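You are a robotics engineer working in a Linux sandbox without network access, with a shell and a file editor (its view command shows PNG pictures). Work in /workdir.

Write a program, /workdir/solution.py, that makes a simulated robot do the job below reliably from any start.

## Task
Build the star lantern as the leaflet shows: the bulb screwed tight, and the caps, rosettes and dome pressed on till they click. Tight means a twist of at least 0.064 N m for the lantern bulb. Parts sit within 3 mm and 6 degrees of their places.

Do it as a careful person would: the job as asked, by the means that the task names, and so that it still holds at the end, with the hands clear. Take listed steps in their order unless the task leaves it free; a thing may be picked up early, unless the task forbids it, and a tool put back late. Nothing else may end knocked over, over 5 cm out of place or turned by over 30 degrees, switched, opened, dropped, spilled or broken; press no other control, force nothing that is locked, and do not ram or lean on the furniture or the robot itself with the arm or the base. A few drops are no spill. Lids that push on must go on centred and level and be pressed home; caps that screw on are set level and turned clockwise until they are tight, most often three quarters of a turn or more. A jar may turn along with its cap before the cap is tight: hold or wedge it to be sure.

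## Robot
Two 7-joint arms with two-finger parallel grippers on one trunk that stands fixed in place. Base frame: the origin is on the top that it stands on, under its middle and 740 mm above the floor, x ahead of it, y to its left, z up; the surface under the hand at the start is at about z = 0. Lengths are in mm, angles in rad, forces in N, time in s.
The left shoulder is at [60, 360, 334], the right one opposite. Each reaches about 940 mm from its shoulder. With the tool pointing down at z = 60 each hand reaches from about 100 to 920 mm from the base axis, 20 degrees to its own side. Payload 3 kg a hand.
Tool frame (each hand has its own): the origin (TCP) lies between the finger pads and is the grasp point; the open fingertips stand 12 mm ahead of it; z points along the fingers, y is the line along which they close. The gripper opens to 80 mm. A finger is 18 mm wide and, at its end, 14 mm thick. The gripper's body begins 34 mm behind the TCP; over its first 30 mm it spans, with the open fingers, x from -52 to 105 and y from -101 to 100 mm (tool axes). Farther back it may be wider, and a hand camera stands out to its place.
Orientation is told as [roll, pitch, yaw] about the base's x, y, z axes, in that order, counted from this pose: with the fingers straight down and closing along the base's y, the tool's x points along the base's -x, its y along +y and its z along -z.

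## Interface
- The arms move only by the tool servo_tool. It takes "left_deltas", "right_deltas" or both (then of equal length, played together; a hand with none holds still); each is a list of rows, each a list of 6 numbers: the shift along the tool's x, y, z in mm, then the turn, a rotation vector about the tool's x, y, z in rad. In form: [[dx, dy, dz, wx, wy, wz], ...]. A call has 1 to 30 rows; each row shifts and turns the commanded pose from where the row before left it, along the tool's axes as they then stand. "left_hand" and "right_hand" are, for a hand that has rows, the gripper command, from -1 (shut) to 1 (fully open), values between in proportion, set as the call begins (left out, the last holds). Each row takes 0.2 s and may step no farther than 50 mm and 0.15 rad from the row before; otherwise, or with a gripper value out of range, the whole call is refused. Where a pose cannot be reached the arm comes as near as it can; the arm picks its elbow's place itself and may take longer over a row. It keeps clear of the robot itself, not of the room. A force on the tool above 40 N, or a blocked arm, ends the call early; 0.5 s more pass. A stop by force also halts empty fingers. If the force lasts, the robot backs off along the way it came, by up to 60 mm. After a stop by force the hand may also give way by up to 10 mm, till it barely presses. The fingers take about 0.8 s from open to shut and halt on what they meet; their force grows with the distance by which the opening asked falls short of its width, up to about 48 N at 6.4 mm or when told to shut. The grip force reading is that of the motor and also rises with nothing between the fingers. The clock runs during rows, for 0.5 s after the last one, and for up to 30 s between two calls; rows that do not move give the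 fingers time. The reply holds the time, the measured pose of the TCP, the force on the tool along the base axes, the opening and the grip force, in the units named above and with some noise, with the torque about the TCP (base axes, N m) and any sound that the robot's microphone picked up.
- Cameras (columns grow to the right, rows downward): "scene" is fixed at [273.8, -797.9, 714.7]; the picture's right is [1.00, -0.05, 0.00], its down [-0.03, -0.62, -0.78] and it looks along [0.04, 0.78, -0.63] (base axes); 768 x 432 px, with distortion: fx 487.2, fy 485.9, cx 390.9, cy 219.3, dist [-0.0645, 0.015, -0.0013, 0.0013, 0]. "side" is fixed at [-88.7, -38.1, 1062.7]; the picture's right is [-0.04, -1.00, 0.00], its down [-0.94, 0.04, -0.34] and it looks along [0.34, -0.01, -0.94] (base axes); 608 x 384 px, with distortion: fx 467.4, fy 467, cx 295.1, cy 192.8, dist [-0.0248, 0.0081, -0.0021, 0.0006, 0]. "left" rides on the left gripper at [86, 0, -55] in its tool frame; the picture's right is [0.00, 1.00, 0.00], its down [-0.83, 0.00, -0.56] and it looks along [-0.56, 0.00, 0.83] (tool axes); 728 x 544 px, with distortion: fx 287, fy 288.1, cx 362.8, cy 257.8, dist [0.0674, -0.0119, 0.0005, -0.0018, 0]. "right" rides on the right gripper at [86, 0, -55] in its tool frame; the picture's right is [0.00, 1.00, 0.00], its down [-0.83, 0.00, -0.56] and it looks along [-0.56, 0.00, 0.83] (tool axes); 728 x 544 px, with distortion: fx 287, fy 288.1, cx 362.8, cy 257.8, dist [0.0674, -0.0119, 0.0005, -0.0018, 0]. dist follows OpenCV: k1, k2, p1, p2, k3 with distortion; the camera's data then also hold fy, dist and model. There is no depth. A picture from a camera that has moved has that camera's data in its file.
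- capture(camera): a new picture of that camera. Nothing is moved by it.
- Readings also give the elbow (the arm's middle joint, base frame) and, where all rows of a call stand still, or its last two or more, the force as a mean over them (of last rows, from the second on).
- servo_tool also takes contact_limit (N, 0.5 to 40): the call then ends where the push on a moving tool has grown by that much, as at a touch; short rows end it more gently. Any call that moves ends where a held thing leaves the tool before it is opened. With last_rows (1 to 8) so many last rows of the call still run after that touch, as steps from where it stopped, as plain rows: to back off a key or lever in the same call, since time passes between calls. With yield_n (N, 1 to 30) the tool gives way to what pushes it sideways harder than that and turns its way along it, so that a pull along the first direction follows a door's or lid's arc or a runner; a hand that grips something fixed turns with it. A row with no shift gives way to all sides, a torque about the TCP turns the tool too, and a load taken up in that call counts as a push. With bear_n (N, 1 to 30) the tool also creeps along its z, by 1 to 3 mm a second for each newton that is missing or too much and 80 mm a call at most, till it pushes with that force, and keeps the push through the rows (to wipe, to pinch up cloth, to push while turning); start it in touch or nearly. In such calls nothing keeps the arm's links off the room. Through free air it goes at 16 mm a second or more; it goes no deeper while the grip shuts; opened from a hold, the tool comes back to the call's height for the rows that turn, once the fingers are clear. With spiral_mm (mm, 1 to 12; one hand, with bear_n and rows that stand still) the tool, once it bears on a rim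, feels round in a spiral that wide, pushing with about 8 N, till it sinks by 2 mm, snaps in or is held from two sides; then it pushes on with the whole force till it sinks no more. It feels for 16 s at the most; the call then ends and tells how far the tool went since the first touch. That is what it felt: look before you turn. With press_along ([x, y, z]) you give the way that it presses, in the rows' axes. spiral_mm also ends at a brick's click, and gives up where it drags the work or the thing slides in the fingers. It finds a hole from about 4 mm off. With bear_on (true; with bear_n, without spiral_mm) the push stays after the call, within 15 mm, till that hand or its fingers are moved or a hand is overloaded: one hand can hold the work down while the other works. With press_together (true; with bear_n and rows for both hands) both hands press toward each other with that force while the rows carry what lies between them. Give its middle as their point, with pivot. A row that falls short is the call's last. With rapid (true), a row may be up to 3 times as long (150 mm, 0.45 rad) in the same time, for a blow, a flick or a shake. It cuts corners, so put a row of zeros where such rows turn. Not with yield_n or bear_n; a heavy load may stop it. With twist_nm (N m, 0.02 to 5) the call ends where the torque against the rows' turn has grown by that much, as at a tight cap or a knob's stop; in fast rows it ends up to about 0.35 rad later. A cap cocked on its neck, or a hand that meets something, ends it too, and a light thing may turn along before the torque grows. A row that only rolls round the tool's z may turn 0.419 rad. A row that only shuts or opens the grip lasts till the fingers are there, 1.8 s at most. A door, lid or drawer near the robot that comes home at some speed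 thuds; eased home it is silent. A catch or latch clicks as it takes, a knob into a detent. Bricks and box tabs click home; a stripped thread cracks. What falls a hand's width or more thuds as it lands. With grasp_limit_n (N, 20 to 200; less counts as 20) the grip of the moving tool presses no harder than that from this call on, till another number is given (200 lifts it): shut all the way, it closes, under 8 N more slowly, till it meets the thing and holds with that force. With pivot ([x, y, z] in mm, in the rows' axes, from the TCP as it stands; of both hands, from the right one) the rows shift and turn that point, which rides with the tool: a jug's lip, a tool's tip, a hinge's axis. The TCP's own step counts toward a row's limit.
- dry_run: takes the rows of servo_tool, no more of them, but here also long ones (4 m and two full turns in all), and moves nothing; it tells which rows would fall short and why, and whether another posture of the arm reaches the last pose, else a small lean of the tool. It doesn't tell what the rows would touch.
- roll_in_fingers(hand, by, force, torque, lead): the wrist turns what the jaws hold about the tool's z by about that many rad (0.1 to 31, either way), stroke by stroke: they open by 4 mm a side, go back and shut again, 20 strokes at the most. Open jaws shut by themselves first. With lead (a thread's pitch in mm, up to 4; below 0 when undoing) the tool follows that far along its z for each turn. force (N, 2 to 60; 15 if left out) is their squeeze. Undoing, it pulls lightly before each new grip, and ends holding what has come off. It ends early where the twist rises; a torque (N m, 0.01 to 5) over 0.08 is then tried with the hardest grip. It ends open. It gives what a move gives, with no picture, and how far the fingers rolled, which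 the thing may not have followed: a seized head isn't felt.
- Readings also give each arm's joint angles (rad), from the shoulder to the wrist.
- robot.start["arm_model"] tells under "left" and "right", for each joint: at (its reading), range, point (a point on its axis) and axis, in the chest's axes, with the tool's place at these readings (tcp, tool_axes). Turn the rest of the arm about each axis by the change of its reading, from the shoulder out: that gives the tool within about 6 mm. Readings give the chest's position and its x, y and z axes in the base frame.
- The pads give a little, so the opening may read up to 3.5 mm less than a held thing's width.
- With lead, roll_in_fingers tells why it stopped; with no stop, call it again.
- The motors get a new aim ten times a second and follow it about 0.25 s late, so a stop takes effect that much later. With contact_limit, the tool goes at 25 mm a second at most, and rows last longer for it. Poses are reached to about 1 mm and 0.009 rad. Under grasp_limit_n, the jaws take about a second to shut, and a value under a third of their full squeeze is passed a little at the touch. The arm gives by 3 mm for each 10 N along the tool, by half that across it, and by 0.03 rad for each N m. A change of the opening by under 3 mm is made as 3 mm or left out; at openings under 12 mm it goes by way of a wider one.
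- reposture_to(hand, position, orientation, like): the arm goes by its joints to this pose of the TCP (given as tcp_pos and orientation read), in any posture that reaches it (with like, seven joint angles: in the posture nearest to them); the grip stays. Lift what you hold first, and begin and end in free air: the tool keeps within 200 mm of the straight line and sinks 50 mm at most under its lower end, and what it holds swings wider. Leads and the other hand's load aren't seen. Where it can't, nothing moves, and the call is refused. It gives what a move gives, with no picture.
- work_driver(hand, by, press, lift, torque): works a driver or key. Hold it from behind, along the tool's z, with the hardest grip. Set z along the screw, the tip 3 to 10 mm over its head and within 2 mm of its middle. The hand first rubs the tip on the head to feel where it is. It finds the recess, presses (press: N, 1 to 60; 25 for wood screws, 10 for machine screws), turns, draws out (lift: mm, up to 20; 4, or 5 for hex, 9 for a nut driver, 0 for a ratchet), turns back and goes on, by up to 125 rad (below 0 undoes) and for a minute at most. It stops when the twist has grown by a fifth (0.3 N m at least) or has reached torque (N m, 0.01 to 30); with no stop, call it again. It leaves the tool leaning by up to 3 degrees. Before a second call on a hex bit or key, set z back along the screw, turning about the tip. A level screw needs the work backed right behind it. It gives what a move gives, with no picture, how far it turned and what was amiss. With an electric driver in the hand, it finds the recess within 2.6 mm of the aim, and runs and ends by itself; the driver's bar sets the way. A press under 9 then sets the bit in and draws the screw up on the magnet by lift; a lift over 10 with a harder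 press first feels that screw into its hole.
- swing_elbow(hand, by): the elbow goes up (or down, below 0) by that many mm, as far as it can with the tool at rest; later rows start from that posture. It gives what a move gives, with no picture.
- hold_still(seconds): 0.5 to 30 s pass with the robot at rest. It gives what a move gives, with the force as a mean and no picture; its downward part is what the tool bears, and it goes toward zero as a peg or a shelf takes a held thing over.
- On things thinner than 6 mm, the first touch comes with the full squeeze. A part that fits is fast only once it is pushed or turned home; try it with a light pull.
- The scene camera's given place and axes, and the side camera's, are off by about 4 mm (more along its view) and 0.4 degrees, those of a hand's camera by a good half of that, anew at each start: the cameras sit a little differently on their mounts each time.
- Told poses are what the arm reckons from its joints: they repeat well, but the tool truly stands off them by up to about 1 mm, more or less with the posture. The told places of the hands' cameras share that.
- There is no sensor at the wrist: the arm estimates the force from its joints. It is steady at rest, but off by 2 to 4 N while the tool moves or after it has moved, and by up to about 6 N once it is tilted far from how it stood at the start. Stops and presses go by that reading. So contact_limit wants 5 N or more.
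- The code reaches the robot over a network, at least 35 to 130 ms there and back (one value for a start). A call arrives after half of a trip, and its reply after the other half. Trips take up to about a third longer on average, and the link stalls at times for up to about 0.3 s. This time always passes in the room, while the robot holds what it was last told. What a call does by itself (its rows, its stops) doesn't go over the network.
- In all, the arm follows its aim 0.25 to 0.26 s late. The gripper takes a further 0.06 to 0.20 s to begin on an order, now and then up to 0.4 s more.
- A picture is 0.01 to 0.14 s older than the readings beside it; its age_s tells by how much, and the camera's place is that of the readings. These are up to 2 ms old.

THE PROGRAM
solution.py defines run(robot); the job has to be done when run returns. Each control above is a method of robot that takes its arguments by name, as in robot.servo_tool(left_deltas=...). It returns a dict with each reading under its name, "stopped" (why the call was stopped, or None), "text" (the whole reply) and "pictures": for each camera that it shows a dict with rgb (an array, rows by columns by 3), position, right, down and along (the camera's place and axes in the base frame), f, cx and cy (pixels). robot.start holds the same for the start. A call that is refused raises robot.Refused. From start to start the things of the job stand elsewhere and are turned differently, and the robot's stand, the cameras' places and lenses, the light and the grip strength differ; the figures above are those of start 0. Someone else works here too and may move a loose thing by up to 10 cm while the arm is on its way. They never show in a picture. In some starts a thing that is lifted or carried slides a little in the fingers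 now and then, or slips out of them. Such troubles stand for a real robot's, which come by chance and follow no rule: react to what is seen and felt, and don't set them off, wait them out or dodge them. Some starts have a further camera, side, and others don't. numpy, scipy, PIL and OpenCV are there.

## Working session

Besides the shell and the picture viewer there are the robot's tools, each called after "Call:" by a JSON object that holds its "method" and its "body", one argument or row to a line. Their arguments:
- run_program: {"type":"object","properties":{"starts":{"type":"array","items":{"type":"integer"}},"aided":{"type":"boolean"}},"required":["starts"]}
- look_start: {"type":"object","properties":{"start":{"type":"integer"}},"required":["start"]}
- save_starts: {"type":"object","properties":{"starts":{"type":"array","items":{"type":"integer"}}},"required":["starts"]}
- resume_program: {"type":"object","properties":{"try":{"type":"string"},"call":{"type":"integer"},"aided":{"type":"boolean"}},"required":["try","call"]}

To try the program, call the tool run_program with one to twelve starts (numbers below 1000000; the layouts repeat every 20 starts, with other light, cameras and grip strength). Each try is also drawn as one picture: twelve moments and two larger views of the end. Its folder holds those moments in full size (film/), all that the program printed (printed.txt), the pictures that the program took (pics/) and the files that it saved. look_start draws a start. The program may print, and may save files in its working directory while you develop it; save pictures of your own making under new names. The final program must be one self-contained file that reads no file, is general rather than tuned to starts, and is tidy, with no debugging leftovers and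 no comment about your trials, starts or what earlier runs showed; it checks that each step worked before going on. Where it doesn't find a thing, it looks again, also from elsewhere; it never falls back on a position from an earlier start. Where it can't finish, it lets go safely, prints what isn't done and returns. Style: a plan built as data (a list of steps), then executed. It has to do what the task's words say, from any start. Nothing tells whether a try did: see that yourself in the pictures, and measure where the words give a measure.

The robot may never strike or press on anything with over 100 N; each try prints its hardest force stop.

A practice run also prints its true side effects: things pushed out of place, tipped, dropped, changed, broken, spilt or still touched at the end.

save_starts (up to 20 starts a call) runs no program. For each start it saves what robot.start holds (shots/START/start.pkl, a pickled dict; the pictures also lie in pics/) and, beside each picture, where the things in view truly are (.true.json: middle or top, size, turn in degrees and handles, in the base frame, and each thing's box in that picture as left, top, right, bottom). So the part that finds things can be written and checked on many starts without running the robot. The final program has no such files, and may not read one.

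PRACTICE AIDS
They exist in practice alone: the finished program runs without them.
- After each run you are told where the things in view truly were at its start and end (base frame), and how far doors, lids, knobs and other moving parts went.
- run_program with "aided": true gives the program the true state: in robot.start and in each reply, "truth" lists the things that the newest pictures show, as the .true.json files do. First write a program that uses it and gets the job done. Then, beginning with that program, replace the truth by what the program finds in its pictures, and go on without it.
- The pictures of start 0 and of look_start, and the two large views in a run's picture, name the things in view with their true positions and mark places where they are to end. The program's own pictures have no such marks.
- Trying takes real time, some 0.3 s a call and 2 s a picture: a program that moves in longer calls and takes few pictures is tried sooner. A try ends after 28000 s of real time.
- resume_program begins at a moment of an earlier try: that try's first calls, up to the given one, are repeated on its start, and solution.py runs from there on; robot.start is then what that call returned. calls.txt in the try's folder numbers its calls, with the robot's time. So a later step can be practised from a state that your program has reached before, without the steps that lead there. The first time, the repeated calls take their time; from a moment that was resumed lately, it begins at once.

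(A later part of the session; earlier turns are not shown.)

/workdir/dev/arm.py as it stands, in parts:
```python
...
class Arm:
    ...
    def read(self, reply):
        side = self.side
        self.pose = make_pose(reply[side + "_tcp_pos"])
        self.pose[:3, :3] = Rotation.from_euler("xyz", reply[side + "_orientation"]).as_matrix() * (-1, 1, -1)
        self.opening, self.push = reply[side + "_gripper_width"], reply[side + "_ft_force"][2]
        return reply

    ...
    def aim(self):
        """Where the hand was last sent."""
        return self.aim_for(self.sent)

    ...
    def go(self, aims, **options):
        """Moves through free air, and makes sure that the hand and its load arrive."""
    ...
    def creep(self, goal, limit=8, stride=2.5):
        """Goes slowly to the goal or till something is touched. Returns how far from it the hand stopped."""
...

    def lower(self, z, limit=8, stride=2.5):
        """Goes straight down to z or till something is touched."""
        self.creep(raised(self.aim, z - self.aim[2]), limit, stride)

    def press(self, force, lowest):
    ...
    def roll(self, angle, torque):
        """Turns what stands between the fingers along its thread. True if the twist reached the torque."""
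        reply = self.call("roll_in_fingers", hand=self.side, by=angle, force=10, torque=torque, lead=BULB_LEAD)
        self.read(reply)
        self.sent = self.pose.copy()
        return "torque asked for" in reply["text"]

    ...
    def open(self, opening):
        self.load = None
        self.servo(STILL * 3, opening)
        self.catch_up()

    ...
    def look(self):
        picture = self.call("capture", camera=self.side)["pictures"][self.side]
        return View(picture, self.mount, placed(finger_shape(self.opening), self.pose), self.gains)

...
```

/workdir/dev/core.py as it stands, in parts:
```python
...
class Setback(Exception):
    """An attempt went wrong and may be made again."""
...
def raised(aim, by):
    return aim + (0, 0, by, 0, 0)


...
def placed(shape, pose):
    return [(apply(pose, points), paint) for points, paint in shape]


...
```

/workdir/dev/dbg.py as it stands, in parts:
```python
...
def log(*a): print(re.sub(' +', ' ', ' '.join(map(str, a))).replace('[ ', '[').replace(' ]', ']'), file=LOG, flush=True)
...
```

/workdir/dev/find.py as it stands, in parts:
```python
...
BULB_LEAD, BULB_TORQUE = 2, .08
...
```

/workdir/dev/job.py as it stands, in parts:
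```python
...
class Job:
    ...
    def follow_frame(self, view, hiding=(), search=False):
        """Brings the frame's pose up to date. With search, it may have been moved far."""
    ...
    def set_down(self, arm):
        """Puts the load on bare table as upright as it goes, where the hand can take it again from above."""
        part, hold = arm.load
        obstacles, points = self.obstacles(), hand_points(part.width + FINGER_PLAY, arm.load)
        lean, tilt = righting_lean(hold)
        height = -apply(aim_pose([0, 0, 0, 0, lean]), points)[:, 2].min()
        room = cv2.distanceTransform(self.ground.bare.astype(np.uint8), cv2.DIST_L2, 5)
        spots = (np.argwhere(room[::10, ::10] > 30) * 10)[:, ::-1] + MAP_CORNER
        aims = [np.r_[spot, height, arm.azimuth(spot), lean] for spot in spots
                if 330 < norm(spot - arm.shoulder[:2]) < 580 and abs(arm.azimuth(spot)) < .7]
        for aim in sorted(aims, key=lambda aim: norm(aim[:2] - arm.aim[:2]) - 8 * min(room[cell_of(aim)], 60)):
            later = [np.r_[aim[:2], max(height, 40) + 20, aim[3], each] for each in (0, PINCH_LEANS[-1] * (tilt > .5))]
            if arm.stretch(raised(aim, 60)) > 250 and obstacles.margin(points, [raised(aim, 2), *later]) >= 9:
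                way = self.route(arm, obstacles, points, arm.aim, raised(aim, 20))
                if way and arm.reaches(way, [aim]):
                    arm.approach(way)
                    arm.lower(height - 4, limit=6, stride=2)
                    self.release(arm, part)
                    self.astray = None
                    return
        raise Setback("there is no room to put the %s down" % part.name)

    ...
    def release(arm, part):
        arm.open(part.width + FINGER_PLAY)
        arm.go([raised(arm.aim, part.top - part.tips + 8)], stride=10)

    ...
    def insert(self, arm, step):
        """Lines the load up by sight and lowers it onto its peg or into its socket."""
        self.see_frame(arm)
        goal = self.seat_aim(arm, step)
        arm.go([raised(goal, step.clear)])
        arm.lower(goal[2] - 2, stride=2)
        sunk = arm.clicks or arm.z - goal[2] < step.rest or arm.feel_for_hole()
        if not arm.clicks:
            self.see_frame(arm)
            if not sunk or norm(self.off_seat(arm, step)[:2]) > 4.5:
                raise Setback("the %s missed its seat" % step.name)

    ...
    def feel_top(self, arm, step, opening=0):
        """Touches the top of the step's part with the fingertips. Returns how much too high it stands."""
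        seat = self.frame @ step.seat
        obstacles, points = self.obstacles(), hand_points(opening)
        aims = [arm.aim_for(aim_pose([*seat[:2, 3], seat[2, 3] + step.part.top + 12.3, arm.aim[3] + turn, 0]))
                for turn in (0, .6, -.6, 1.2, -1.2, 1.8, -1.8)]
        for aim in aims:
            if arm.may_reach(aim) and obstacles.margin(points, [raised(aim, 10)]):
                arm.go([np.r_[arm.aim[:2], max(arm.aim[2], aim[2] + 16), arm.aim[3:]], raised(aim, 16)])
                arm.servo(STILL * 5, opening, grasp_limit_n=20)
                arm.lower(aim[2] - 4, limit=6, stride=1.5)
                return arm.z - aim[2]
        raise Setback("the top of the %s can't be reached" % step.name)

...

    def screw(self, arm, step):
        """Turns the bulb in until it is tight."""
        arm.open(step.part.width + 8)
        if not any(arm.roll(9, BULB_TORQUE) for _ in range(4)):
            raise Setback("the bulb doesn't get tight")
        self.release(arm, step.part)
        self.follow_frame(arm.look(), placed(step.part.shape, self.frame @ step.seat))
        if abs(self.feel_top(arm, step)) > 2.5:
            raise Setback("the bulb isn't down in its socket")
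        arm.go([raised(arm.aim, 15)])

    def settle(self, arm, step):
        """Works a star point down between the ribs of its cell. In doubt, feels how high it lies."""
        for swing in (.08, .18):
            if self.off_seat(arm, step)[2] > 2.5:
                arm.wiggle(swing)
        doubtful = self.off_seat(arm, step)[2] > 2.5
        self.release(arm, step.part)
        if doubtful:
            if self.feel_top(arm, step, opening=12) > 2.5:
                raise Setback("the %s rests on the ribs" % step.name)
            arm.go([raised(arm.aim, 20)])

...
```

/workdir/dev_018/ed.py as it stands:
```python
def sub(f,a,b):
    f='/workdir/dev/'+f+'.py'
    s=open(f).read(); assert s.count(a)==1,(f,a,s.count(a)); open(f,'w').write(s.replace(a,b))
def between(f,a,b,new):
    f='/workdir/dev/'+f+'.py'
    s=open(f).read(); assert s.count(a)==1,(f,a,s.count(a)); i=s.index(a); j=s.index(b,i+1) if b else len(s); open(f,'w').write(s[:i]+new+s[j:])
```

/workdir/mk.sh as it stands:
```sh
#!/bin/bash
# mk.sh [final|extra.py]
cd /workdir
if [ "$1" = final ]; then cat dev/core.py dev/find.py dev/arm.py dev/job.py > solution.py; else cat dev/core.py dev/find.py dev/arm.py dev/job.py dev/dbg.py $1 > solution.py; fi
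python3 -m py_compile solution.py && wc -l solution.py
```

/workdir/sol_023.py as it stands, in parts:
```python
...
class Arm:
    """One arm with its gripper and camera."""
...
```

```bash
cd /workdir && python3 - <<'E'
import glob,re,numpy as np,collections
for f in sorted(glob.glob('/workdir/runs/01[89]_*/log.txt')+glob.glob('/workdir/runs/02*/log.txt')):
    L=open(f).read().split('\n')
    for i,l in enumerate(L):
        if 'TOUCH' in l:
            ctx=next((x for x in L[i::-1] if x.startswith('> ')),'> ?')
            m=re.search(r'stopped in row (\d+)',l)
            if m and int(m.group(1))<=4:
                print(f[14:-8],ctx); 
                for x in L[i-1:i+2]: print('   ',x[:100])
E
```

```text
018_start10 > set_down
    . #152 319.9 l [381.1 459.5 48.2 0.3 0.21] w54.4 g31.5 F[-0.2 -0.6 0.7] 
    . #153 320.9 l [381. 459.3 46.5 0.3 0.21] w54.4 g32.0 F[-0.2 -0.7 2.1] stopped in row 3 (left hand):
    . #154 322.3 l [381. 459.3 46.4 0.3 0.21] w65.6 g0.0 F[-0.2 -0.4 1.7] 
018_start11 > set_down
    . #149 310.4 l [499.4 300. 47.9 -0.13 0.21] w54.8 g29.9 F[-1.8 -0.3 -0.2] 
    . #150 311.5 l [499.8 299.9 46.6 -0.14 0.21] w54.8 g29.4 F[-0.8 -0.8 0.2] stopped in row 3 (left han
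    . #151 312.8 l [499.8 299.9 46.6 -0.14 0.21] w65.8 g0.1 F[-0.5 -1. -0.2] 
018_start12 > set_down
    . #151 312.9 l [410. 140.1 45.9 -0.56 -0.] w55.4 g26.6 F[-2.8 -0.6 -0.4] 
    . #152 314.1 l [409.9 139.8 44.7 -0.56 -0.] w55.4 g26.3 F[-1.9 -1.4 1.5] stopped in row 3 (left hand
    . #153 315.4 l [409.9 139.8 44.6 -0.56 -0.] w66.3 g0.0 F[-1.8 -1.2 1.3] 
018_start13 > set_down
    . #155 329.8 l [410.3 119.3 46.8 -0.6 -0.] w54.5 g27.5 F[-2.3 -1. -0.6] 
    . #156 330.8 l [410.3 119. 46. -0.6 -0.] w54.5 g27.8 F[-2.1 -1.1 0.] stopped in row 2 (left hand): T
    . #157 332.2 l [410.3 119. 46. -0.6 -0.] w65.5 g0.1 F[-2. -1.3 -0.3] 
018_start14 > set_down
    . #151 307.7 l [440.1 199.6 47.9 -0.4 0.21] w55.1 g33.2 F[0.2 3.2 0.8] 
    . #152 309.0 l [440.3 199.6 45.8 -0.4 0.21] w55.1 g32.8 F[-0.2 3.2 0.5] stopped in row 4 (left hand)
    . #153 310.5 l [440.3 199.6 45.7 -0.4 0.21] w66.3 g0.1 F[-0.1 3. 0.2] 
018_start8 > set_down
    . #155 338.6 l [390.9 270.1 48.2 -0.26 0.39] w54.5 g26.9 F[1.1 0.8 -0.8] 
    . #156 339.7 l [390.9 270. 47.9 -0.26 0.39] w54.5 g27.5 F[0.7 1. 0.4] stopped in row 2 (left hand): 
    . #157 341.1 l [390.9 270. 47.8 -0.26 0.39] w66.5 g0.0 F[1.1 1.1 0.2] 
018_start9 > set_down
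    . #151 307.0 l [540.1 260.4 46.3 -0.21 -0.] w54.4 g33.5 F[0.3 -0.9 -1.6] 
    . #152 308.1 l [540.1 260.3 46.1 -0.21 -0.] w54.4 g33.5 F[-0.3 -1.2 0.2] stopped in row 3 (left hand
    . #153 309.4 l [540.1 260.3 46. -0.21 -0.] w66.6 g0.2 F[-0.2 -1.2 -0.4] 
019_start0 > set_down
    . #166 351.5 l [400.7 169.3 49. -0.51 0.39] w54.9 g26.8 F[1.9 1.5 -0.4] 
    . #167 352.5 l [400.7 169.2 48.6 -0.51 0.39] w54.9 g27.1 F[1.7 2.4 1.7] stopped in row 2 (left hand)
    . #168 354.3 l [400.7 169.2 48.5 -0.51 0.39] w65.9 g0.1 F[1.7 2.5 1.2] 
019_start15 > set_down
    . #170 346.1 l [500.1 280.1 47.9 -0.18 0.2] w54.5 g27.4 F[-2.1 0.4 -0.1] 
    . #171 347.4 l [500.2 280.1 46.7 -0.18 0.2] w54.5 g28.0 F[-1.5 0.8 1.4] stopped in row 3 (left hand)
    . #172 348.8 l [500.2 280.1 46.7 -0.18 0.2] w65.5 g0.1 F[-1.6 0.8 1.] 
019_start18 > set_down
    . #162 335.5 l [509.1 210.3 46.7 -0.32 -0.] w55.1 g29.4 F[0.5 0.7 1.1] 
    . #163 336.8 l [509.2 210. 45. -0.32 -0.] w55.1 g29.6 F[0.1 0.7 1.6] stopped in row 3 (left hand): T
    . #164 338.3 l [509.2 210. 45. -0.32 0.] w66.2 g0.2 F[0.1 0.8 1.3] 
019_start4 > set_down
    . #161 339.7 l [419.8 130.2 47.6 -0.57 0.21] w55.3 g26.7 F[0.4 0.4 -0.4] 
    . #162 340.8 l [419.9 130.5 46. -0.57 0.21] w55.3 g27.0 F[0.6 -0.7 -0.2] stopped in row 3 (left hand
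    . #163 342.2 l [419.9 130.5 46. -0.57 0.21] w66.3 g0.0 F[0.7 -0.9 -0.3] 
020_start25 > insert dome
    . #938 1511.4 l [300. -8.2 106.2 -0.9 -0.] w55.4 g30.3 F[-0.5 -1.5 2.3] 
    . #939 1512.7 l [300.1 -8.2 106.1 -0.9 -0.] w55.4 g29.9 F[0. -0.3 1.6] stopped in row 3 (left hand):
    . #940 1529.6 l [300.9 -7.8 105.7 -0.91 -0.] w55.2 g30.0 F[-0.4 -1.3 10.2] the left tool went since 
021_start21 > set_down
    . #312 609.7 r [170.5 101.2 36.4 1.33 0.76] w14.6 g23.8 F[0.1 -1.2 8.1] 
    . #313 610.8 r [170.4 101.5 36.4 1.33 0.75] w14.6 g23.5 F[-0.4 -1.9 1.] stopped in row 2 (right hand
    . #314 612.2 r [170.4 101.5 36.4 1.33 0.75] w26.7 g0.0 F[-0.5 -2. 0.9] 
```

```bash
cd /workdir && python3 - <<'E'
exec(open('/workdir/dev/ed.py').read())
sub('arm','''    def lower(self, z, limit=8, stride=2.5):
        """Goes straight down to z or till something is touched."""
        self.creep(raised(self.aim, z - self.aim[2]), limit, stride)
''','''    def lower(self, low, high, limit, stride):
        """Goes straight down to the height low or till a touch. One above high counts only if it repeats."""
        last = np.inf
        while True:
            self.creep(raised(self.aim, low - self.aim[2]), limit, stride)
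            if not high < self.z < last - 1.5:
                return
            last = self.z
''')
sub('job','arm.lower(height - 4, limit=6, stride=2)','arm.lower(height - 4, height + 2, limit=6, stride=2)')
sub('job','arm.lower(goal[2] - 2, stride=2)','arm.lower(goal[2] - 2, goal[2] + step.rest, limit=8, stride=2)')
sub('job','arm.lower(aim[2] - 4, limit=6, stride=1.5)','arm.lower(aim[2] - 4, aim[2] + 2, limit=6, stride=1.5)')
between('job','    def screw(self','    def settle(','''    def screw(self, arm, step):
        """Turns the bulb in until it is tight, and feels whether it is down in its socket."""
        bulb = step.part
        for again in range(3):
            arm.open(bulb.width + 8)
            if again:
                arm.creep(raised(arm.aim, bulb.tips - bulb.top - 15))
            tight = any(arm.roll(9, BULB_TORQUE) for _ in range(4))
            self.release(arm, bulb)
            self.follow_frame(arm.look(), placed(bulb.shape, self.frame @ step.seat))
            excess = self.feel_top(arm, step)
            arm.go([raised(arm.aim, 15)])
            if excess < -2.5:
                raise Setback("the bulb isn't in its socket")
            if tight and excess < 2.5:
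                return
        raise Setback("the bulb doesn't get tight")

''')
E
cat dev/ed.py; grep -n -B2 -A24 "def screw" dev/job.py | tail -12; grep -n "\.lower(" dev/*.py | grep -v "^dev/x"
```

```text
def sub(f,a,b):
    f='/workdir/dev/'+f+'.py'
    s=open(f).read(); assert s.count(a)==1,(f,a,s.count(a)); open(f,'w').write(s.replace(a,b))
def between(f,a,b,new):
    f='/workdir/dev/'+f+'.py'
    s=open(f).read(); assert s.count(a)==1,(f,a,s.count(a)); i=s.index(a); j=s.index(b,i+1) if b else len(s); open(f,'w').write(s[:i]+new+s[j:])
451-                raise Setback("the bulb isn't in its socket")
452-            if tight and excess < 2.5:
453-                return
454-        raise Setback("the bulb doesn't get tight")
455-
456-    def settle(self, arm, step):
457-        """Works a star point down between the ribs of its cell. In doubt, feels how high it lies."""
458-        for swing in (.08, .18):
459-            if self.off_seat(arm, step)[2] > 2.5:
460-                arm.wiggle(swing)
461-        doubtful = self.off_seat(arm, step)[2] > 2.5
462-        self.release(arm, step.part)
dev/job.py:315:                    arm.lower(height - 4, height + 2, limit=6, stride=2)
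dev/job.py:411:        arm.lower(goal[2] - 2, goal[2] + step.rest, limit=8, stride=2)
dev/job.py:432:                arm.lower(aim[2] - 4, aim[2] + 2, limit=6, stride=1.5)
```

```bash
cd /workdir && cat > dev/x8.py <<'E'

_roll = Arm.roll; FAKED = []
def roll(self, angle, torque):
    if not FAKED and int(self.robot.start['left_tcp_pos'][0] * 10) % 2:
        FAKED.append(1); log('FAKE tight'); _roll(self, 3, torque); return True
    return _roll(self, angle, torque)
Arm.roll = roll
E
./mk.sh dev/x8.py
```

```text
1515 solution.py
```

Call:
{"method": "run_program", "body": {
  "starts": [100,103,105,110,111,112,113,114,115,116]
}}

```text
start 100: the program ran to its end; ended at 956 s after 605 calls; force stops 1, the hardest at 40 N; side effects: none; picture: runs/025_start100/film.png
truly, at the start (base frame, mm): lantern frame middle [285.0, 33.0, 22.0], turned -80.0 degrees; red star point middle [368.0, 286.0, 14.0], turned -76.0 degrees; yellow star point middle [186.0, 384.0, 14.0], turned -94.0 degrees; blue star point middle [360.0, 390.0, 14.0], turned -81.0 degrees; orange star point middle [204.0, 275.0, 14.0], turned -72.0 degrees; purple star point middle [272.0, 390.0, 14.0], turned -91.0 degrees; brass cap middle [235.0, -185.0, 13.0], turned -90.0 degrees; brass cap middle [185.0, -220.0, 13.0], turned -90.0 degrees; brass cap middle [232.0, -260.0, 13.0], turned -90.0 degrees; brass cap middle [185.0, -300.0, 13.0], turned -90.0 degrees; brass cap middle [235.0, -335.0, 13.0], turned -90.0 degrees; green rosette middle [370.0, -188.0, 14.0], turned -90.0 degrees; green rosette middle [372.0, -258.0, 14.0], turned -73.0 degrees; green rosette middle [300.0, -190.0, 14.0], turned -56.0 degrees; green rosette middle [298.0, -260.0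, 14.0], turned -39.0 degrees; green rosette middle [300.0, -330.0, 14.0], turned -22.0 degrees
truly, at the end (base frame, mm): lantern frame middle [285.0, 30.0, 22.0], turned -80.0 degrees; red star point middle [349.0, 41.0, 24.0], turned 10.0 degrees; yellow star point middle [288.0, 101.0, 24.0], turned 82.0 degrees; blue star point middle [212.0, 62.0, 24.0], turned 154.0 degrees; orange star point middle [226.0, -23.0, 24.0], turned -134.0 degrees; purple star point middle [311.0, -35.0, 24.0], turned -62.0 degrees; brass cap middle [334.0, 38.0, 43.0], turned -77.0 degrees; brass cap middle [225.0, 55.0, 43.0], turned -70.0 degrees; brass cap middle [285.0, 86.0, 43.0], turned -45.0 degrees; brass cap middle [303.0, -23.0, 43.0], turned -76.0 degrees; brass cap middle [236.0, -13.0, 43.0], turned -29.0 degrees; green rosette middle [337.0, 90.0, 24.0], turned -8.0 degrees; green rosette middle [237.0, 105.0, 24.0], turned -80.0 degrees; green rosette middle [192.0, 15.0, 24.0], turned 64.0 degrees; green rosette middle [264.0, -56.0, 24.0], turned -81.0 degrees; green rosette middle [354.0, -10.0, 24.0], turned 28.0 degrees
orange point: the orange point isn't where it was
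The lantern is built.

start 103: the program ran to its end; ended at 861 s after 515 calls; force stops 0; side effects: none; picture: runs/025_start103/film.png
truly, at the start (base frame, mm): lantern frame middle [311.0, -2.0, 22.0], turned -95.0 degrees; red star point middle [382.0, 236.0, 14.0], turned -89.0 degrees; yellow star point middle [226.0, 371.0, 14.0], turned -107.0 degrees; blue star point middle [397.0, 340.0, 14.0], turned -94.0 degrees; orange star point middle [220.0, 261.0, 14.0], turned -85.0 degrees; purple star point middle [311.0, 358.0, 14.0], turned -104.0 degrees; brass cap middle [241.0, -252.0, 13.0], turned -74.0 degrees; brass cap middle [202.0, -299.0, 13.0], turned -74.0 degrees; brass cap middle [258.0, -325.0, 13.0], turned -74.0 degrees; brass cap middle [223.0, -376.0, 13.0], turned -74.0 degrees; brass cap middle [281.0, -397.0, 13.0], turned -74.0 degrees; green rosette middle [371.0, -219.0, 14.0], turned -74.0 degrees; green rosette middle [392.0, -286.0, 14.0], turned -57.0 degrees; green rosette middle [305.0, -240.0, 14.0], turned -40.0 degrees; green rosette middle [321.0, -308.0, 14.0], turned -23.0 degrees; green rosette middle [342.0, -375.0, 14.0], turned -6.0 degrees
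truly, at the end (base frame, mm): lantern frame middle [313.0, -4.0, 22.0], turned -95.0 degrees; red star point middle [378.0, -10.0, 24.0], turned -5.0 degrees; yellow star point middle [333.0, 64.0, 24.0], turned 68.0 degrees; blue star point middle [250.0, 44.0, 24.0], turned 139.0 degrees; orange star point middle [243.0, -42.0, 24.0], turned -149.0 degrees; purple star point middle [322.0, -74.0, 24.0], turned -77.0 degrees; brass cap middle [327.0, 50.0, 43.0], turned -62.0 degrees; brass cap middle [318.0, -60.0, 43.0], turned -141.0 degrees; brass cap middle [261.0, 34.0, 43.0], turned -17.0 degrees; brass cap middle [255.0, -34.0, 43.0], turned -31.0 degrees; brass cap middle [362.0, -8.0, 43.0], turned -25.0 degrees; green rosette middle [378.0, 41.0, 24.0], turned -23.0 degrees; green rosette middle [285.0, 80.0, 24.0], turned -59.0 degrees; green rosette middle [271.0, -83.0, 24.0], turned -131.0 degrees; green rosette middle [370.0, -60.0, 24.0], turned 13.0 degrees; green rosette middle [219.0, 3.0, 24.0], turned 121.0 degrees
The lantern is built.

start 105: the program ran to its end; ended at 948 s after 586 calls; force stops 1, the hardest at 40 N; side effects: none; picture: runs/025_start105/film.png
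truly, at the start (base frame, mm): lantern frame middle [310.0, -4.0, 22.0], turned -89.0 degrees; red star point middle [384.0, 241.0, 14.0], turned -93.0 degrees; yellow star point middle [239.0, 388.0, 14.0], turned -111.0 degrees; blue star point middle [407.0, 344.0, 14.0], turned -98.0 degrees; orange star point middle [224.0, 278.0, 14.0], turned -89.0 degrees; purple star point middle [322.0, 368.0, 14.0], turned -108.0 degrees; brass cap middle [256.0, -208.0, 13.0], turned -89.0 degrees; brass cap middle [206.0, -244.0, 13.0], turned -89.0 degrees; brass cap middle [254.0, -283.0, 13.0], turned -89.0 degrees; brass cap middle [208.0, -324.0, 13.0], turned -89.0 degrees; brass cap middle [259.0, -358.0, 13.0], turned -89.0 degrees; green rosette middle [391.0, -209.0, 14.0], turned -89.0 degrees; green rosette middle [394.0, -279.0, 14.0], turned -72.0 degrees; green rosette middle [321.0, -212.0, 14.0], turned -55.0 degrees; green rosette middle [320.0, -282.0, 14.0], turned -38.0 degrees; green rosette middle [323.0, -352.0, 14.0], turned -21.0 degrees
truly, at the end (base frame, mm): lantern frame middle [311.0, -6.0, 22.0], turned -89.0 degrees; red star point middle [375.0, -5.0, 24.0], turned 1.0 degrees; yellow star point middle [324.0, 63.0, 24.0], turned 72.0 degrees; blue star point middle [244.0, 36.0, 24.0], turned 144.0 degrees; orange star point middle [244.0, -50.0, 24.0], turned -144.0 degrees; purple star point middle [326.0, -75.0, 24.0], turned -71.0 degrees; brass cap middle [360.0, -5.0, 43.0], turned -78.0 degrees; brass cap middle [256.0, -40.0, 43.0], turned -72.0 degrees; brass cap middle [320.0, 50.0, 43.0], turned -58.0 degrees; brass cap middle [321.0, -61.0, 43.0], turned -137.0 degrees; brass cap middle [255.0, 28.0, 43.0], turned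 -36.0 degrees; green rosette middle [371.0, 45.0, 24.0], turned -89.0 degrees; green rosette middle [275.0, 76.0, 24.0], turned -54.0 degrees; green rosette middle [216.0, -7.0, 24.0], turned -18.0 degrees; green rosette middle [276.0, -88.0, 24.0], turned -89.0 degrees; green rosette middle [372.0, -56.0, 24.0], turned -18.0 degrees
purple point: the purple point isn't where it was
The lantern is built.

start 110: the program ran to its end; ended at 898 s after 546 calls; force stops 0; side effects: none; picture: runs/025_start110/film.png
truly, at the start (base frame, mm): lantern frame middle [321.0, -27.0, 22.0], turned -83.0 degrees; red star point middle [384.0, 205.0, 14.0], turned -98.0 degrees; yellow star point middle [252.0, 363.0, 14.0], turned -116.0 degrees; blue star point middle [415.0, 305.0, 14.0], turned -103.0 degrees; orange star point middle [228.0, 255.0, 14.0], turned -94.0 degrees; purple star point middle [334.0, 336.0, 14.0], turned -113.0 degrees; brass cap middle [272.0, -240.0, 13.0], turned -89.0 degrees; brass cap middle [223.0, -277.0, 13.0], turned -89.0 degrees; brass cap middle [271.0, -315.0, 13.0], turned -89.0 degrees; brass cap middle [225.0, -356.0, 13.0], turned -89.0 degrees; brass cap middle [276.0, -390.0, 13.0], turned -89.0 degrees; green rosette middle [407.0, -240.0, 14.0], turned -89.0 degrees; green rosette middle [411.0, -310.0, 14.0], turned -72.0 degrees; green rosette middle [337.0, -244.0, 14.0], turned -55.0 degrees; green rosette middle [337.0, -314.0, 14.0], turned -38.0 degrees; green rosette middle [340.0, -384.0, 14.0], turned -21.0 degrees
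truly, at the end (base frame, mm): lantern frame middle [320.0, -27.0, 22.0], turned -83.0 degrees; red star point middle [383.0, -20.0, 24.0], turned 7.0 degrees; yellow star point middle [325.0, 42.0, 24.0], turned 79.0 degrees; blue star point middle [248.0, 6.0, 24.0], turned 151.0 degrees; orange star point middle [259.0, -79.0, 24.0], turned -137.0 degrees; purple star point middle [342.0, -94.0, 24.0], turned -64.0 degrees; brass cap middle [369.0, -21.0, 43.0], turned -80.0 degrees; brass cap middle [269.0, -68.0, 43.0], turned -58.0 degrees; brass cap middle [261.0, -1.0, 43.0], turned -35.0 degrees; brass cap middle [336.0, -81.0, 43.0], turned -79.0 degrees; brass cap middle [322.0, 28.0, 43.0], turned -14.0 degrees; green rosette middle [374.0, 30.0, 24.0], turned -10.0 degrees; green rosette middle [275.0, 49.0, 24.0], turned -47.0 degrees; green rosette middle [226.0, -39.0, 24.0], turned -10.0 degrees; green rosette middle [387.0, -70.0, 24.0], turned 25.0 degrees; green rosette middle [295.0, -113.0, 24.0], turned 25.0 degrees
purple point: the purple point isn't where it was
The lantern is built.

start 111: the program ran to its end; ended at 935 s after 599 calls; force stops 0; side effects: none; picture: runs/025_start111/film.png
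truly, at the start (base frame, mm): lantern frame middle [335.0, -20.0, 22.0], turned -90.0 degrees; red star point middle [391.0, 248.0, 14.0], turned -77.0 degrees; yellow star point middle [210.0, 348.0, 14.0], turned -95.0 degrees; blue star point middle [384.0, 352.0, 14.0], turned -82.0 degrees; orange star point middle [227.0, 239.0, 14.0], turned -73.0 degrees; purple star point middle [296.0, 352.0, 14.0], turned -92.0 degrees; brass cap middle [240.0, -254.0, 13.0], turned -80.0 degrees; brass cap middle [197.0, -297.0, 13.0], turned -80.0 degrees; brass cap middle [250.0, -328.0, 13.0], turned -80.0 degrees; brass cap middle [211.0, -376.0, 13.0], turned -80.0 degrees; brass cap middle [266.0, -401.0, 13.0], turned -80.0 degrees; green rosette middle [374.0, -233.0, 14.0], turned -80.0 degrees; green rosette middle [388.0, -302.0, 14.0], turned -63.0 degrees; green rosette middle [305.0, -247.0, 14.0], turned -46.0 degrees; green rosette middle [315.0, -316.0, 14.0], turned -29.0 degrees; green rosette middle [330.0, -385.0, 14.0], turned -12.0 degrees
truly, at the end (base frame, mm): lantern frame middle [334.0, -21.0, 22.0], turned -90.0 degrees; red star point middle [399.0, -21.0, 24.0], turned 0.0 degrees; yellow star point middle [349.0, 48.0, 24.0], turned 72.0 degrees; blue star point middle [267.0, 22.0, 24.0], turned 144.0 degrees; orange star point middle [267.0, -64.0, 24.0], turned -144.0 degrees; purple star point middle [349.0, -90.0, 24.0], turned -72.0 degrees; brass cap middle [344.0, 34.0, 43.0], turned -53.0 degrees; brass cap middle [344.0, -76.0, 43.0], turned -50.0 degrees; brass cap middle [279.0, 13.0, 43.0], turned -45.0 degrees; brass cap middle [279.0, -55.0, 43.0], turned 6.0 degrees; brass cap middle [384.0, -21.0, 43.0], turned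 -22.0 degrees; green rosette middle [395.0, 30.0, 24.0], turned -90.0 degrees; green rosette middle [299.0, 61.0, 24.0], turned -54.0 degrees; green rosette middle [299.0, -103.0, 24.0], turned -126.0 degrees; green rosette middle [395.0, -71.0, 24.0], turned 18.0 degrees; green rosette middle [240.0, -21.0, 24.0], turned 126.0 degrees
yellow point: the yellow point isn't where it was
The lantern is built.

start 112: the program ran to its end; ended at 876 s after 542 calls; force stops 1, the hardest at 40 N; side effects: none; picture: runs/025_start112/film.png
truly, at the start (base frame, mm): lantern frame middle [326.0, -13.0, 22.0], turned -99.0 degrees; red star point middle [414.0, 252.0, 14.0], turned -78.0 degrees; yellow star point middle [236.0, 356.0, 14.0], turned -96.0 degrees; blue star point middle [409.0, 357.0, 14.0], turned -83.0 degrees; orange star point middle [250.0, 247.0, 14.0], turned -74.0 degrees; purple star point middle [321.0, 359.0, 14.0], turned -93.0 degrees; brass cap middle [275.0, -231.0, 13.0], turned -92.0 degrees; brass cap middle [225.0, -264.0, 13.0], turned -92.0 degrees; brass cap middle [270.0, -306.0, 13.0], turned -92.0 degrees; brass cap middle [222.0, -344.0, 13.0], turned -92.0 degrees; brass cap middle [271.0, -381.0, 13.0], turned -92.0 degrees; green rosette middle [410.0, -237.0, 14.0], turned -92.0 degrees; green rosette middle [410.0, -307.0, 14.0], turned -75.0 degrees; green rosette middle [340.0, -237.0, 14.0], turned -58.0 degrees; green rosette middle [336.0, -307.0, 14.0], turned -41.0 degrees; green rosette middle [336.0, -377.0, 14.0], turned -24.0 degrees
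truly, at the end (base frame, mm): lantern frame middle [328.0, -14.0, 22.0], turned -99.0 degrees; red star point middle [392.0, -25.0, 24.0], turned -9.0 degrees; yellow star point middle [353.0, 52.0, 24.0], turned 63.0 degrees; blue star point middle [268.0, 38.0, 24.0], turned 135.0 degrees; orange star point middle [255.0, -47.0, 24.0], turned -153.0 degrees; purple star point middle [332.0, -85.0, 24.0], turned -81.0 degrees; brass cap middle [377.0, -22.0, 43.0], turned -76.0 degrees; brass cap middle [268.0, -40.0, 43.0], turned -65.0 degrees; brass cap middle [346.0, 39.0, 43.0], turned -66.0 degrees; brass cap middle [329.0, -70.0, 43.0], turned 11.0 degrees; brass cap middle [278.0, 28.0, 43.0], turned -42.0 degrees; green rosette middle [396.0, 26.0, 24.0], turned -26.0 degrees; green rosette middle [306.0, 72.0, 24.0], turned -63.0 degrees; green rosette middle [235.0, 0.0, 24.0], turned -27.0 degrees; green rosette middle [281.0, -90.0, 24.0], turned -63.0 degrees; green rosette middle [381.0, -74.0, 24.0], turned -27.0 degrees
The lantern is built.

start 113: the program ran to its end; ended at 903 s after 539 calls; force stops 0; side effects: none; picture: runs/025_start113/film.png
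truly, at the start (base frame, mm): lantern frame middle [305.0, -25.0, 22.0], turned -86.0 degrees; red star point middle [412.0, 245.0, 14.0], turned -78.0 degrees; yellow star point middle [234.0, 349.0, 14.0], turned -96.0 degrees; blue star point middle [408.0, 349.0, 14.0], turned -83.0 degrees; orange star point middle [248.0, 240.0, 14.0], turned -74.0 degrees; purple star point middle [320.0, 352.0, 14.0], turned -93.0 degrees; brass cap middle [263.0, -229.0, 13.0], turned -88.0 degrees; brass cap middle [214.0, -265.0, 13.0], turned -88.0 degrees; brass cap middle [262.0, -304.0, 13.0], turned -88.0 degrees; brass cap middle [216.0, -345.0, 13.0], turned -88.0 degrees; brass cap middle [267.0, -379.0, 13.0], turned -88.0 degrees; green rosette middle [398.0, -228.0, 14.0], turned -88.0 degrees; green rosette middle [402.0, -298.0, 14.0], turned -71.0 degrees; green rosette middle [328.0, -232.0, 14.0], turned -54.0 degrees; green rosette middle [328.0, -302.0, 14.0], turned -37.0 degrees; green rosette middle [332.0, -372.0, 14.0], turned -20.0 degrees
truly, at the end (base frame, mm): lantern frame middle [304.0, -26.0, 22.0], turned -85.0 degrees; red star point middle [368.0, -21.0, 24.0], turned 5.0 degrees; yellow star point middle [313.0, 43.0, 24.0], turned 76.0 degrees; blue star point middle [234.0, 11.0, 24.0], turned 150.0 degrees; orange star point middle [241.0, -73.0, 24.0], turned -138.0 degrees; purple star point middle [323.0, -93.0, 24.0], turned -66.0 degrees; brass cap middle [353.0, -22.0, 43.0], turned -70.0 degrees; brass cap middle [251.0, -64.0, 43.0], turned -68.0 degrees; brass cap middle [309.0, 30.0, 43.0], turned -46.0 degrees; brass cap middle [318.0, -80.0, 43.0], turned -85.0 degrees; brass cap middle [246.0, 4.0, 43.0], turned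 -16.0 degrees; green rosette middle [361.0, 30.0, 24.0], turned -121.0 degrees; green rosette middle [263.0, 53.0, 24.0], turned -50.0 degrees; green rosette middle [210.0, -33.0, 24.0], turned -13.0 degrees; green rosette middle [275.0, -110.0, 24.0], turned -87.0 degrees; green rosette middle [369.0, -71.0, 24.0], turned 97.0 degrees
The lantern is built.

start 114: the program ran to its end; ended at 897 s after 556 calls; force stops 0; side effects: none; picture: runs/025_start114/film.png
truly, at the start (base frame, mm): lantern frame middle [339.0, 54.0, 22.0], turned -90.0 degrees; red star point middle [398.0, 313.0, 14.0], turned -76.0 degrees; yellow star point middle [216.0, 410.0, 14.0], turned -94.0 degrees; blue star point middle [390.0, 417.0, 14.0], turned -81.0 degrees; orange star point middle [235.0, 301.0, 14.0], turned -72.0 degrees; purple star point middle [302.0, 416.0, 14.0], turned -91.0 degrees; brass cap middle [285.0, -135.0, 13.0], turned -90.0 degrees; brass cap middle [235.0, -170.0, 13.0], turned -90.0 degrees; brass cap middle [282.0, -210.0, 13.0], turned -90.0 degrees; brass cap middle [235.0, -250.0, 13.0], turned -90.0 degrees; brass cap middle [285.0, -285.0, 13.0], turned -90.0 degrees; green rosette middle [420.0, -138.0, 14.0], turned -90.0 degrees; green rosette middle [422.0, -208.0, 14.0], turned -73.0 degrees; green rosette middle [350.0, -140.0, 14.0], turned -56.0 degrees; green rosette middle [348.0, -210.0, 14.0], turned -39.0 degrees; green rosette middle [350.0, -280.0, 14.0], turned -22.0 degrees
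truly, at the end (base frame, mm): lantern frame middle [341.0, 53.0, 22.0], turned -90.0 degrees; red star point middle [406.0, 53.0, 24.0], turned 1.0 degrees; yellow star point middle [355.0, 122.0, 24.0], turned 72.0 degrees; blue star point middle [274.0, 96.0, 24.0], turned 144.0 degrees; orange star point middle [274.0, 10.0, 24.0], turned -144.0 degrees; purple star point middle [356.0, -15.0, 24.0], turned -72.0 degrees; brass cap middle [390.0, 53.0, 43.0], turned -83.0 degrees; brass cap middle [285.0, 87.0, 43.0], turned -86.0 degrees; brass cap middle [350.0, 108.0, 43.0], turned -79.0 degrees; brass cap middle [350.0, -2.0, 43.0], turned -61.0 degrees; brass cap middle [286.0, 19.0, 43.0], turned -92.0 degrees; green rosette middle [402.0, 104.0, 24.0], turned -89.0 degrees; green rosette middle [305.0, 135.0, 24.0], turned -90.0 degrees; green rosette middle [246.0, 52.0, 24.0], turned -17.0 degrees; green rosette middle [306.0, -29.0, 24.0], turned -90.0 degrees; green rosette middle [402.0, 3.0, 24.0], turned 90.0 degrees
purple point: the purple point isn't where it was
The lantern is built.

start 115: the program ran to its end; ended at 890 s after 544 calls; force stops 1, the hardest at 40 N; side effects: none; picture: runs/025_start115/film.png
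truly, at the start (base frame, mm): lantern frame middle [333.0, -18.0, 22.0], turned -97.0 degrees; red star point middle [388.0, 250.0, 14.0], turned -79.0 degrees; yellow star point middle [212.0, 357.0, 14.0], turned -97.0 degrees; blue star point middle [385.0, 355.0, 14.0], turned -84.0 degrees; orange star point middle [224.0, 247.0, 14.0], turned -75.0 degrees; purple star point middle [297.0, 358.0, 14.0], turned -94.0 degrees; brass cap middle [257.0, -248.0, 13.0], turned -85.0 degrees; brass cap middle [210.0, -287.0, 13.0], turned -85.0 degrees; brass cap middle [261.0, -323.0, 13.0], turned -85.0 degrees; brass cap middle [218.0, -367.0, 13.0], turned -85.0 degrees; brass cap middle [271.0, -397.0, 13.0], turned -85.0 degrees; green rosette middle [392.0, -238.0, 14.0], turned -85.0 degrees; green rosette middle [400.0, -308.0, 14.0], turned -68.0 degrees; green rosette middle [322.0, -247.0, 14.0], turned -51.0 degrees; green rosette middle [327.0, -317.0, 14.0], turned -34.0 degrees; green rosette middle [335.0, -386.0, 14.0], turned -17.0 degrees
truly, at the end (base frame, mm): lantern frame middle [333.0, -19.0, 22.0], turned -97.0 degrees; red star point middle [397.0, -27.0, 24.0], turned -7.0 degrees; yellow star point middle [356.0, 48.0, 24.0], turned 65.0 degrees; blue star point middle [272.0, 32.0, 24.0], turned 137.0 degrees; orange star point middle [261.0, -53.0, 24.0], turned -151.0 degrees; purple star point middle [339.0, -90.0, 24.0], turned -79.0 degrees; brass cap middle [382.0, -25.0, 43.0], turned -77.0 degrees; brass cap middle [274.0, -46.0, 43.0], turned -81.0 degrees; brass cap middle [282.0, 22.0, 43.0], turned -25.0 degrees; brass cap middle [335.0, -75.0, 43.0], turned -96.0 degrees; brass cap middle [349.0, 35.0, 43.0],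 turned -31.0 degrees; green rosette middle [400.0, 23.0, 24.0], turned 83.0 degrees; green rosette middle [308.0, 67.0, 24.0], turned -62.0 degrees; green rosette middle [239.0, -7.0, 24.0], turned -25.0 degrees; green rosette middle [387.0, -77.0, 24.0], turned 11.0 degrees; green rosette middle [288.0, -96.0, 24.0], turned 11.0 degrees
purple point: the purple point isn't where it was
The lantern is built.

start 116: the program ran to its end; ended at 868 s after 538 calls; force stops 1, the hardest at 40 N; side effects: none; picture: runs/025_start116/film.png
truly, at the start (base frame, mm): lantern frame middle [352.0, 8.0, 22.0], turned 93.0 degrees; red star point middle [389.0, 244.0, 14.0], turned -84.0 degrees; yellow star point middle [223.0, 366.0, 14.0], turned -102.0 degrees; blue star point middle [396.0, 348.0, 14.0], turned -89.0 degrees; orange star point middle [226.0, 256.0, 14.0], turned -80.0 degrees; purple star point middle [309.0, 360.0, 14.0], turned -99.0 degrees; brass cap middle [285.0, -185.0, 13.0], turned -90.0 degrees; brass cap middle [235.0, -220.0, 13.0], turned -90.0 degrees; brass cap middle [282.0, -260.0, 13.0], turned -90.0 degrees; brass cap middle [235.0, -300.0, 13.0], turned -90.0 degrees; brass cap middle [285.0, -335.0, 13.0], turned -90.0 degrees; green rosette middle [420.0, -188.0, 14.0], turned -90.0 degrees; green rosette middle [422.0, -258.0, 14.0], turned -73.0 degrees; green rosette middle [350.0, -190.0, 14.0], turned -56.0 degrees; green rosette middle [348.0, -260.0, 14.0], turned -39.0 degrees; green rosette middle [350.0, -330.0, 14.0], turned -22.0 degrees
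truly, at the end (base frame, mm): lantern frame middle [353.0, 6.0, 22.0], turned 92.0 degrees; red star point middle [289.0, 4.0, 24.0], turned -178.0 degrees; yellow star point middle [342.0, -64.0, 24.0], turned -106.0 degrees; blue star point middle [422.0, -34.0, 24.0], turned -34.0 degrees; orange star point middle [418.0, 51.0, 24.0], turned 38.0 degrees; purple star point middle [337.0, 74.0, 24.0], turned 110.0 degrees; brass cap middle [303.0, 4.0, 43.0], turned -78.0 degrees; brass cap middle [407.0, 43.0, 43.0], turned -78.0 degrees; brass cap middle [345.0, -49.0, 43.0], turned -70.0 degrees; brass cap middle [341.0, 61.0, 43.0], turned -60.0 degrees; brass cap middle [409.0, -26.0, 43.0], turned -40.0 degrees; green rosette middle [294.0, -47.0, 24.0], turned -15.0 degrees; green rosette middle [391.0, -74.0, 24.0], turned -52.0 degrees; green rosette middle [447.0, 10.0, 24.0], turned -87.0 degrees; green rosette middle [384.0, 89.0, 24.0], turned -90.0 degrees; green rosette middle [290.0, 54.0, 24.0], turned -16.0 degrees
blue point: the blue point isn't where it was
The lantern is built.
```

```bash
cd /workdir; for s in 100 105 112 115 116; do echo == $s; grep -n -B3 -A1 -E "stopped.*(above|over) ?40|force on the tool (above|over)|stopped in row [0-9]+ \((left|right) hand\): [^T]" runs/025_start$s/log.txt | grep -v "twist at\|tool went since" | cut -c1-230 | head -8; done
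```

```text
== 100
785-. #597 941.6 l [277.5 28.7 59.5 -1.09 0.] w54.7 g27.0 F[-2.3 2.2 17.8] head pan, tilt: [-0.054, 1.168]
786-. #598 943.1 l [277.4 28.6 58.6 -1.09 -0.] w54.6 g23.8 F[-1.9 3. 21.7] head pan, tilt: [-0.054, 1.168]
787-. #599 944.1 l [277.6 28.4 58.3 -1.09 0.] w54.6 g23.1 F[-1.9 3. 24.6] head pan, tilt: [-0.054, 1.168]
788:. #600 945.0 l [276.7 28.8 56.3 -1.09 -0.] w54.7 g24.6 F[2.3 0. 0.3] head pan, tilt: [-0.054, 1.168] | heard: snap | stopped in row 2 (left hand): the force on the tool passed its limit at 40 N (the readings are from after the
789-. #601 946.4 l [276.7 28.8 56.3 -1.09 -0.] w65.8 g0.1 F[2.4 -0.2 0.5] head pan, tilt: [-0.054, 1.168]
== 105
419-. #314 579.4 r [361. -4.7 64.5 0.96 -0.] w0.0 g9.9 F[-0.9 -2.1 19.9] 
420-. #315 580.4 r [361.1 -4.5 64.3 0.96 -0.] w0.0 g10.2 F[-1.4 -2.4 22.] 
421-. #316 581.4 r [361.1 -4.1 64.2 0.96 -0.] w0.0 g10.0 F[-0.7 -1.9 24.8] 
422:. #317 582.5 r [360.8 -4.3 63.9 0.96 -0.] w0.0 g0.2 F[-1. -0.3 1.6] heard: snap | stopped in row 2 (right hand): the force on the tool passed its limit at 40 N (the readings are from after the stop); the commanded pose is now 
423-. #318 583.5 r [360.8 -4.7 77.7 0.96 -0.] w0.0 g0.0 F[-0.1 0.5 1.4] 
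== 112
446-. #326 577.0 r [278.4 29.5 64.3 1.1 -0.] w0.0 g19.3 F[1. -2.9 16.5] 
447-. #327 578.0 r [278.9 29.7 64.2 1.1 -0.] w0.0 g19.0 F[-1. -3.4 19.9] 
448-. #328 579.0 r [278.7 30. 64.1 1.1 -0.] w0.0 g19.6 F[0.2 -4.5 22.2] 
449:. #329 579.9 r [278.4 29. 62.7 1.11 0.] w9.9 g0.0 F[0.2 -1. 1.6] heard: snap | stopped in row 2 (right hand): the force on the tool passed its limit at 40 N (the readings are from after the stop); the commanded pose is now the
450-. #330 581.4 r [278.5 29.3 78. 1.11 0.] w8.2 g0.1 F[0.8 0. 0.5] 
== 115
721-. #536 876.9 l [325.3 -17.9 82.2 -0.12 0.] w0.0 g27.6 F[1.1 2. 11.9] 
722-. #537 877.9 l [325.4 -18.1 82.2 -0.12 0.] w0.0 g27.7 F[0.4 3.1 17.1] 
723-. #538 878.9 l [325.7 -18. 82.1 -0.12 -0.] w0.0 g27.4 F[-1.1 2.5 19.7] 
724:. #539 880.0 l [326.4 -18. 81. -0.12 0.] w0.0 g0.1 F[1.6 -0.2 1.6] heard: snap | stopped in row 2 (left hand): the force on the tool passed its limit at 40 N (the readings are from after the stop); the commanded pose is now th
725-. #540 881.0 l [325.7 -17.8 96.3 -0.12 0.] w0.0 g0.1 F[0.7 -0.4 1.5] 
== 116
718-. #530 854.3 l [361.5 5.3 58.4 -0.9 -0.01] w55.4 g27.1 F[-3.9 2.4 17.8] 
719-. #531 855.3 l [361.7 5.2 57.6 -0.9 -0.01] w55.1 g26.7 F[-4.3 2.2 18.8] 
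720-. #532 856.3 l [361.8 5.1 57.2 -0.9 -0.01] w55.1 g26.3 F[-5.4 2.5 22.7] 
721:. #533 857.3 l [360.8 6. 56.4 -0.9 -0.01] w55.1 g26.4 F[-2. 1.3 1.] heard: snap | stopped in row 2 (left hand): the force on the tool passed its limit at 40 N (the readings are from after the stop); the commanded pose is now t
722-. #534 858.7 l [361.4 5.6 56.3 -0.9 -0.01] w66.2 g0.1 F[-0.5 0.2 0.7] 
```

```bash
cd /workdir && for s in 100 105 110 111 114 115 116; do echo == $s; grep -B6 -A8 "SETBACK pick" runs/025_start$s/log.txt | grep -E "look_again|< survey|SETBACK" | cut -c1-200; grep -B22 "SETBACK pick" runs/025_start$s/log.txt | grep "< survey" | tail -1| cut -c1-200; done; grep -c FAKE runs/025_*/log.txt | tr '\n' ' '
```

```text
== 100
~ #191 look_again [200.76 289.64 5.08 0. -0. -71.69] d[1.35 2.03 1.08 0. -0. 0.17] n54 s0.92
~ #194 look_again [200.9 289.56 6.01 0. -0. -72.03] d[0.12 0.1 0.93 0. -0. -0.33] n66 s0.45
! SETBACK pick the orange point isn't where it was
< survey dom(391,171) yel(186,400) ora(198,290) cpu0.7
== 105
~ #154 look_again [326.87 382.15 6.08 -0. -0. -107.72] d[0.35 0.82 2.08 0. -0. -0.21] n82 s0.95
~ #157 look_again [326.82 382.21 7.1 -0. -0. -107.72] d[-0.04 -0.08 1.02 0. -0. -0.01] n80 s0.52
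! SETBACK pick the purple point isn't where it was
< survey dom(301,259) yel(242,401) ora(223,293) pur(326,383) cpu0.7
== 110
~ #138 look_again [338.79 348.85 5.48 -0. -0. -112.69] d[0.26 0.92 1.48 -0. -0. 0.85] n96 s0.94
~ #141 look_again [338.82 348.9 5.89 -0. 0. -112.71] d[-0.06 0.01 0.41 -0. 0. -0.02] n99 s0.53
! SETBACK pick the purple point isn't where it was
< survey dom(301,229) yel(256,376) ora(228,269) pur(338,349) cpu0.7
== 111
~ #198 look_again [212.21 362.44 5.38 -0. 0. -94.16] d[1.12 1.16 1.38 -0. -0. 1.04] n53 s0.74
~ #201 look_again [211.91 362.27 6.66 -0. 0. -93.98] d[0.2 -0.29 1.28 -0. -0. 0.17] n50 s0.35
! SETBACK pick the yellow point isn't where it was
< survey dom(430,130) yel(211,364) cpu0.6
== 114
~ #132 look_again [302.51 431.02 5.14 -0. 0. -90.88] d[0.93 1.16 1.14 -0. -0. 0.22] n60 s0.88
~ #135 look_again [302.34 431.17 6.12 -0. 0. -90.78] d[-0.14 -0.18 0.98 -0. -0. 0.1] n65 s0.52
! SETBACK pick the purple point isn't where it was
< survey dom(312,307) yel(216,425) ora(230,316) pur(301,432) ros(421,-135) ros(352,-137) cap(287,-133) cap(237,-167) cpu1.0
== 115
~ #121 look_again [298.71 373.33 5.07 0. -0. -93.77] d[0.44 1.25 1.07 0. 0. -0.01] n59 s0.97
~ #124 look_again [298.62 373.53 5.91 0. -0. -93.7] d[-0.19 -0.1 0.84 0. 0. 0.07] n59 s0.46
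! SETBACK pick the purple point isn't where it was
< survey dom(302,248) yel(212,372) ora(219,262) pur(297,374) cpu0.7
== 116
~ #99 look_again [395.87 362.8 5.9 0. -0. -89.01] d[-0.23 -0.09 1.9 0. -0. -0.88] n92 s0.96
~ #102 look_again [395.81 362.87 6.42 0. -0. -88.98] d[-0.07 -0.06 0.51 0. -0. 0.03] n95 s0.53
! SETBACK pick the blue point isn't where it was
< survey dom(304,248) yel(225,380) blu(396,363) ora(223,269) pur(311,374) cpu0.7
runs/025_start100/log.txt:0 runs/025_start103/log.txt:0 runs/025_start105/log.txt:0 runs/025_start110/log.txt:0 runs/025_start111/log.txt:1 runs/025_start112/log.txt:1 runs/025_start113/log.txt:0 runs/025_start114/log.txt:1 runs/025_start115/log.txt:0 runs/025_start116/log.txt:0 
```

```bash
cd /workdir && cat pv.sh; cat dev/off.py; grep -h look_again runs/025_*/log.txt | awk '{print $NF}' | sed 's/s//' | sort -n | awk '{a[NR]=$1} END{print NR, a[1], a[int(NR*.02)], a[int(NR*.05)], a[int(NR*.1)], a[int(NR*.25)], a[int(NR*.5)]}'; ./pv.sh 025_start110 2 1 138 141; grep -E "^\. #(139|140) " runs/025_start110/log.txt | cut -c1-100
```

```text
#!/bin/bash
# pv.sh run cols scale n n n ... -> tmp/v.png montage of looks
cd /workdir; r=$1; c=$2; s=$3; shift 3
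python3 - $r $c $s "$@" <<'P'
import sys; exec(open('/workdir/dev/off.py').read())
r,c,s,*ns=sys.argv[1:]; L=looks(r); c=int(c); s=float(s); ims=[]
for n in ns:
    im=cv2.imread(L[int(n)][0]+'.png'); im=cv2.resize(im,None,fx=s,fy=s,interpolation=cv2.INTER_CUBIC if s>1 else cv2.INTER_AREA)
    cv2.putText(im,n,(5,18),0,.6,(0,0,255),2); ims.append(im)
while len(ims)%c: ims.append(ims[0]*0)
cv2.imwrite('/workdir/tmp/v.png',np.vstack([np.hstack(ims[k:k+c]) for k in range(0,len(ims),c)]))
P
import json,sys,os
import numpy as np,cv2
from PIL import Image
def pic(path):
    j=json.load(open(path+'.json')); j['rgb']=np.array(Image.open(path+'.png').convert('RGB')); return j
import glob,pickle
def looks(run):
    d=glob.glob('/workdir/runs/'+run+'*')[0]
    P=sorted(f[:-4] for f in glob.glob(d+'/pics/*.png') if not os.path.basename(f).startswith('000_'))
    P.sort(key=lambda f:int(os.path.basename(f).split('_')[0]))
    L=sorted(glob.glob(d+'/look_*.pkl'),key=lambda f:int(f[:-4].split('_')[-1]))
    assert len(P)==len(L),(len(P),len(L))
    return {int(l[:-4].split('_')[-1]):(p,l) for p,l in zip(P,L)}
def look(run,n):
    p,l=looks(run)[n]; m=pickle.load(open(l,'rb'))
    return View(pic(p),m['mount'],placed(finger_shape(m['opening']),m['pose']),m.get('gains',(1,1,1))),m
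def load_src():
    return ''.join(open(f'/workdir/dev/{n}.py').read() for n in ('core','find','arm','job'))
398 0.35 0.53 0.64 0.72 0.82 0.90
. #139 304.3 l [379.2 347.5 75.5 -1.34 0.] w31.4 g0.1 F[0.8 0. -0.2] 
. #140 307.2 l [339.3 349. 43.9 -1.34 -0.] w31.4 g0.1 F[1. 1. 0.1] 
```

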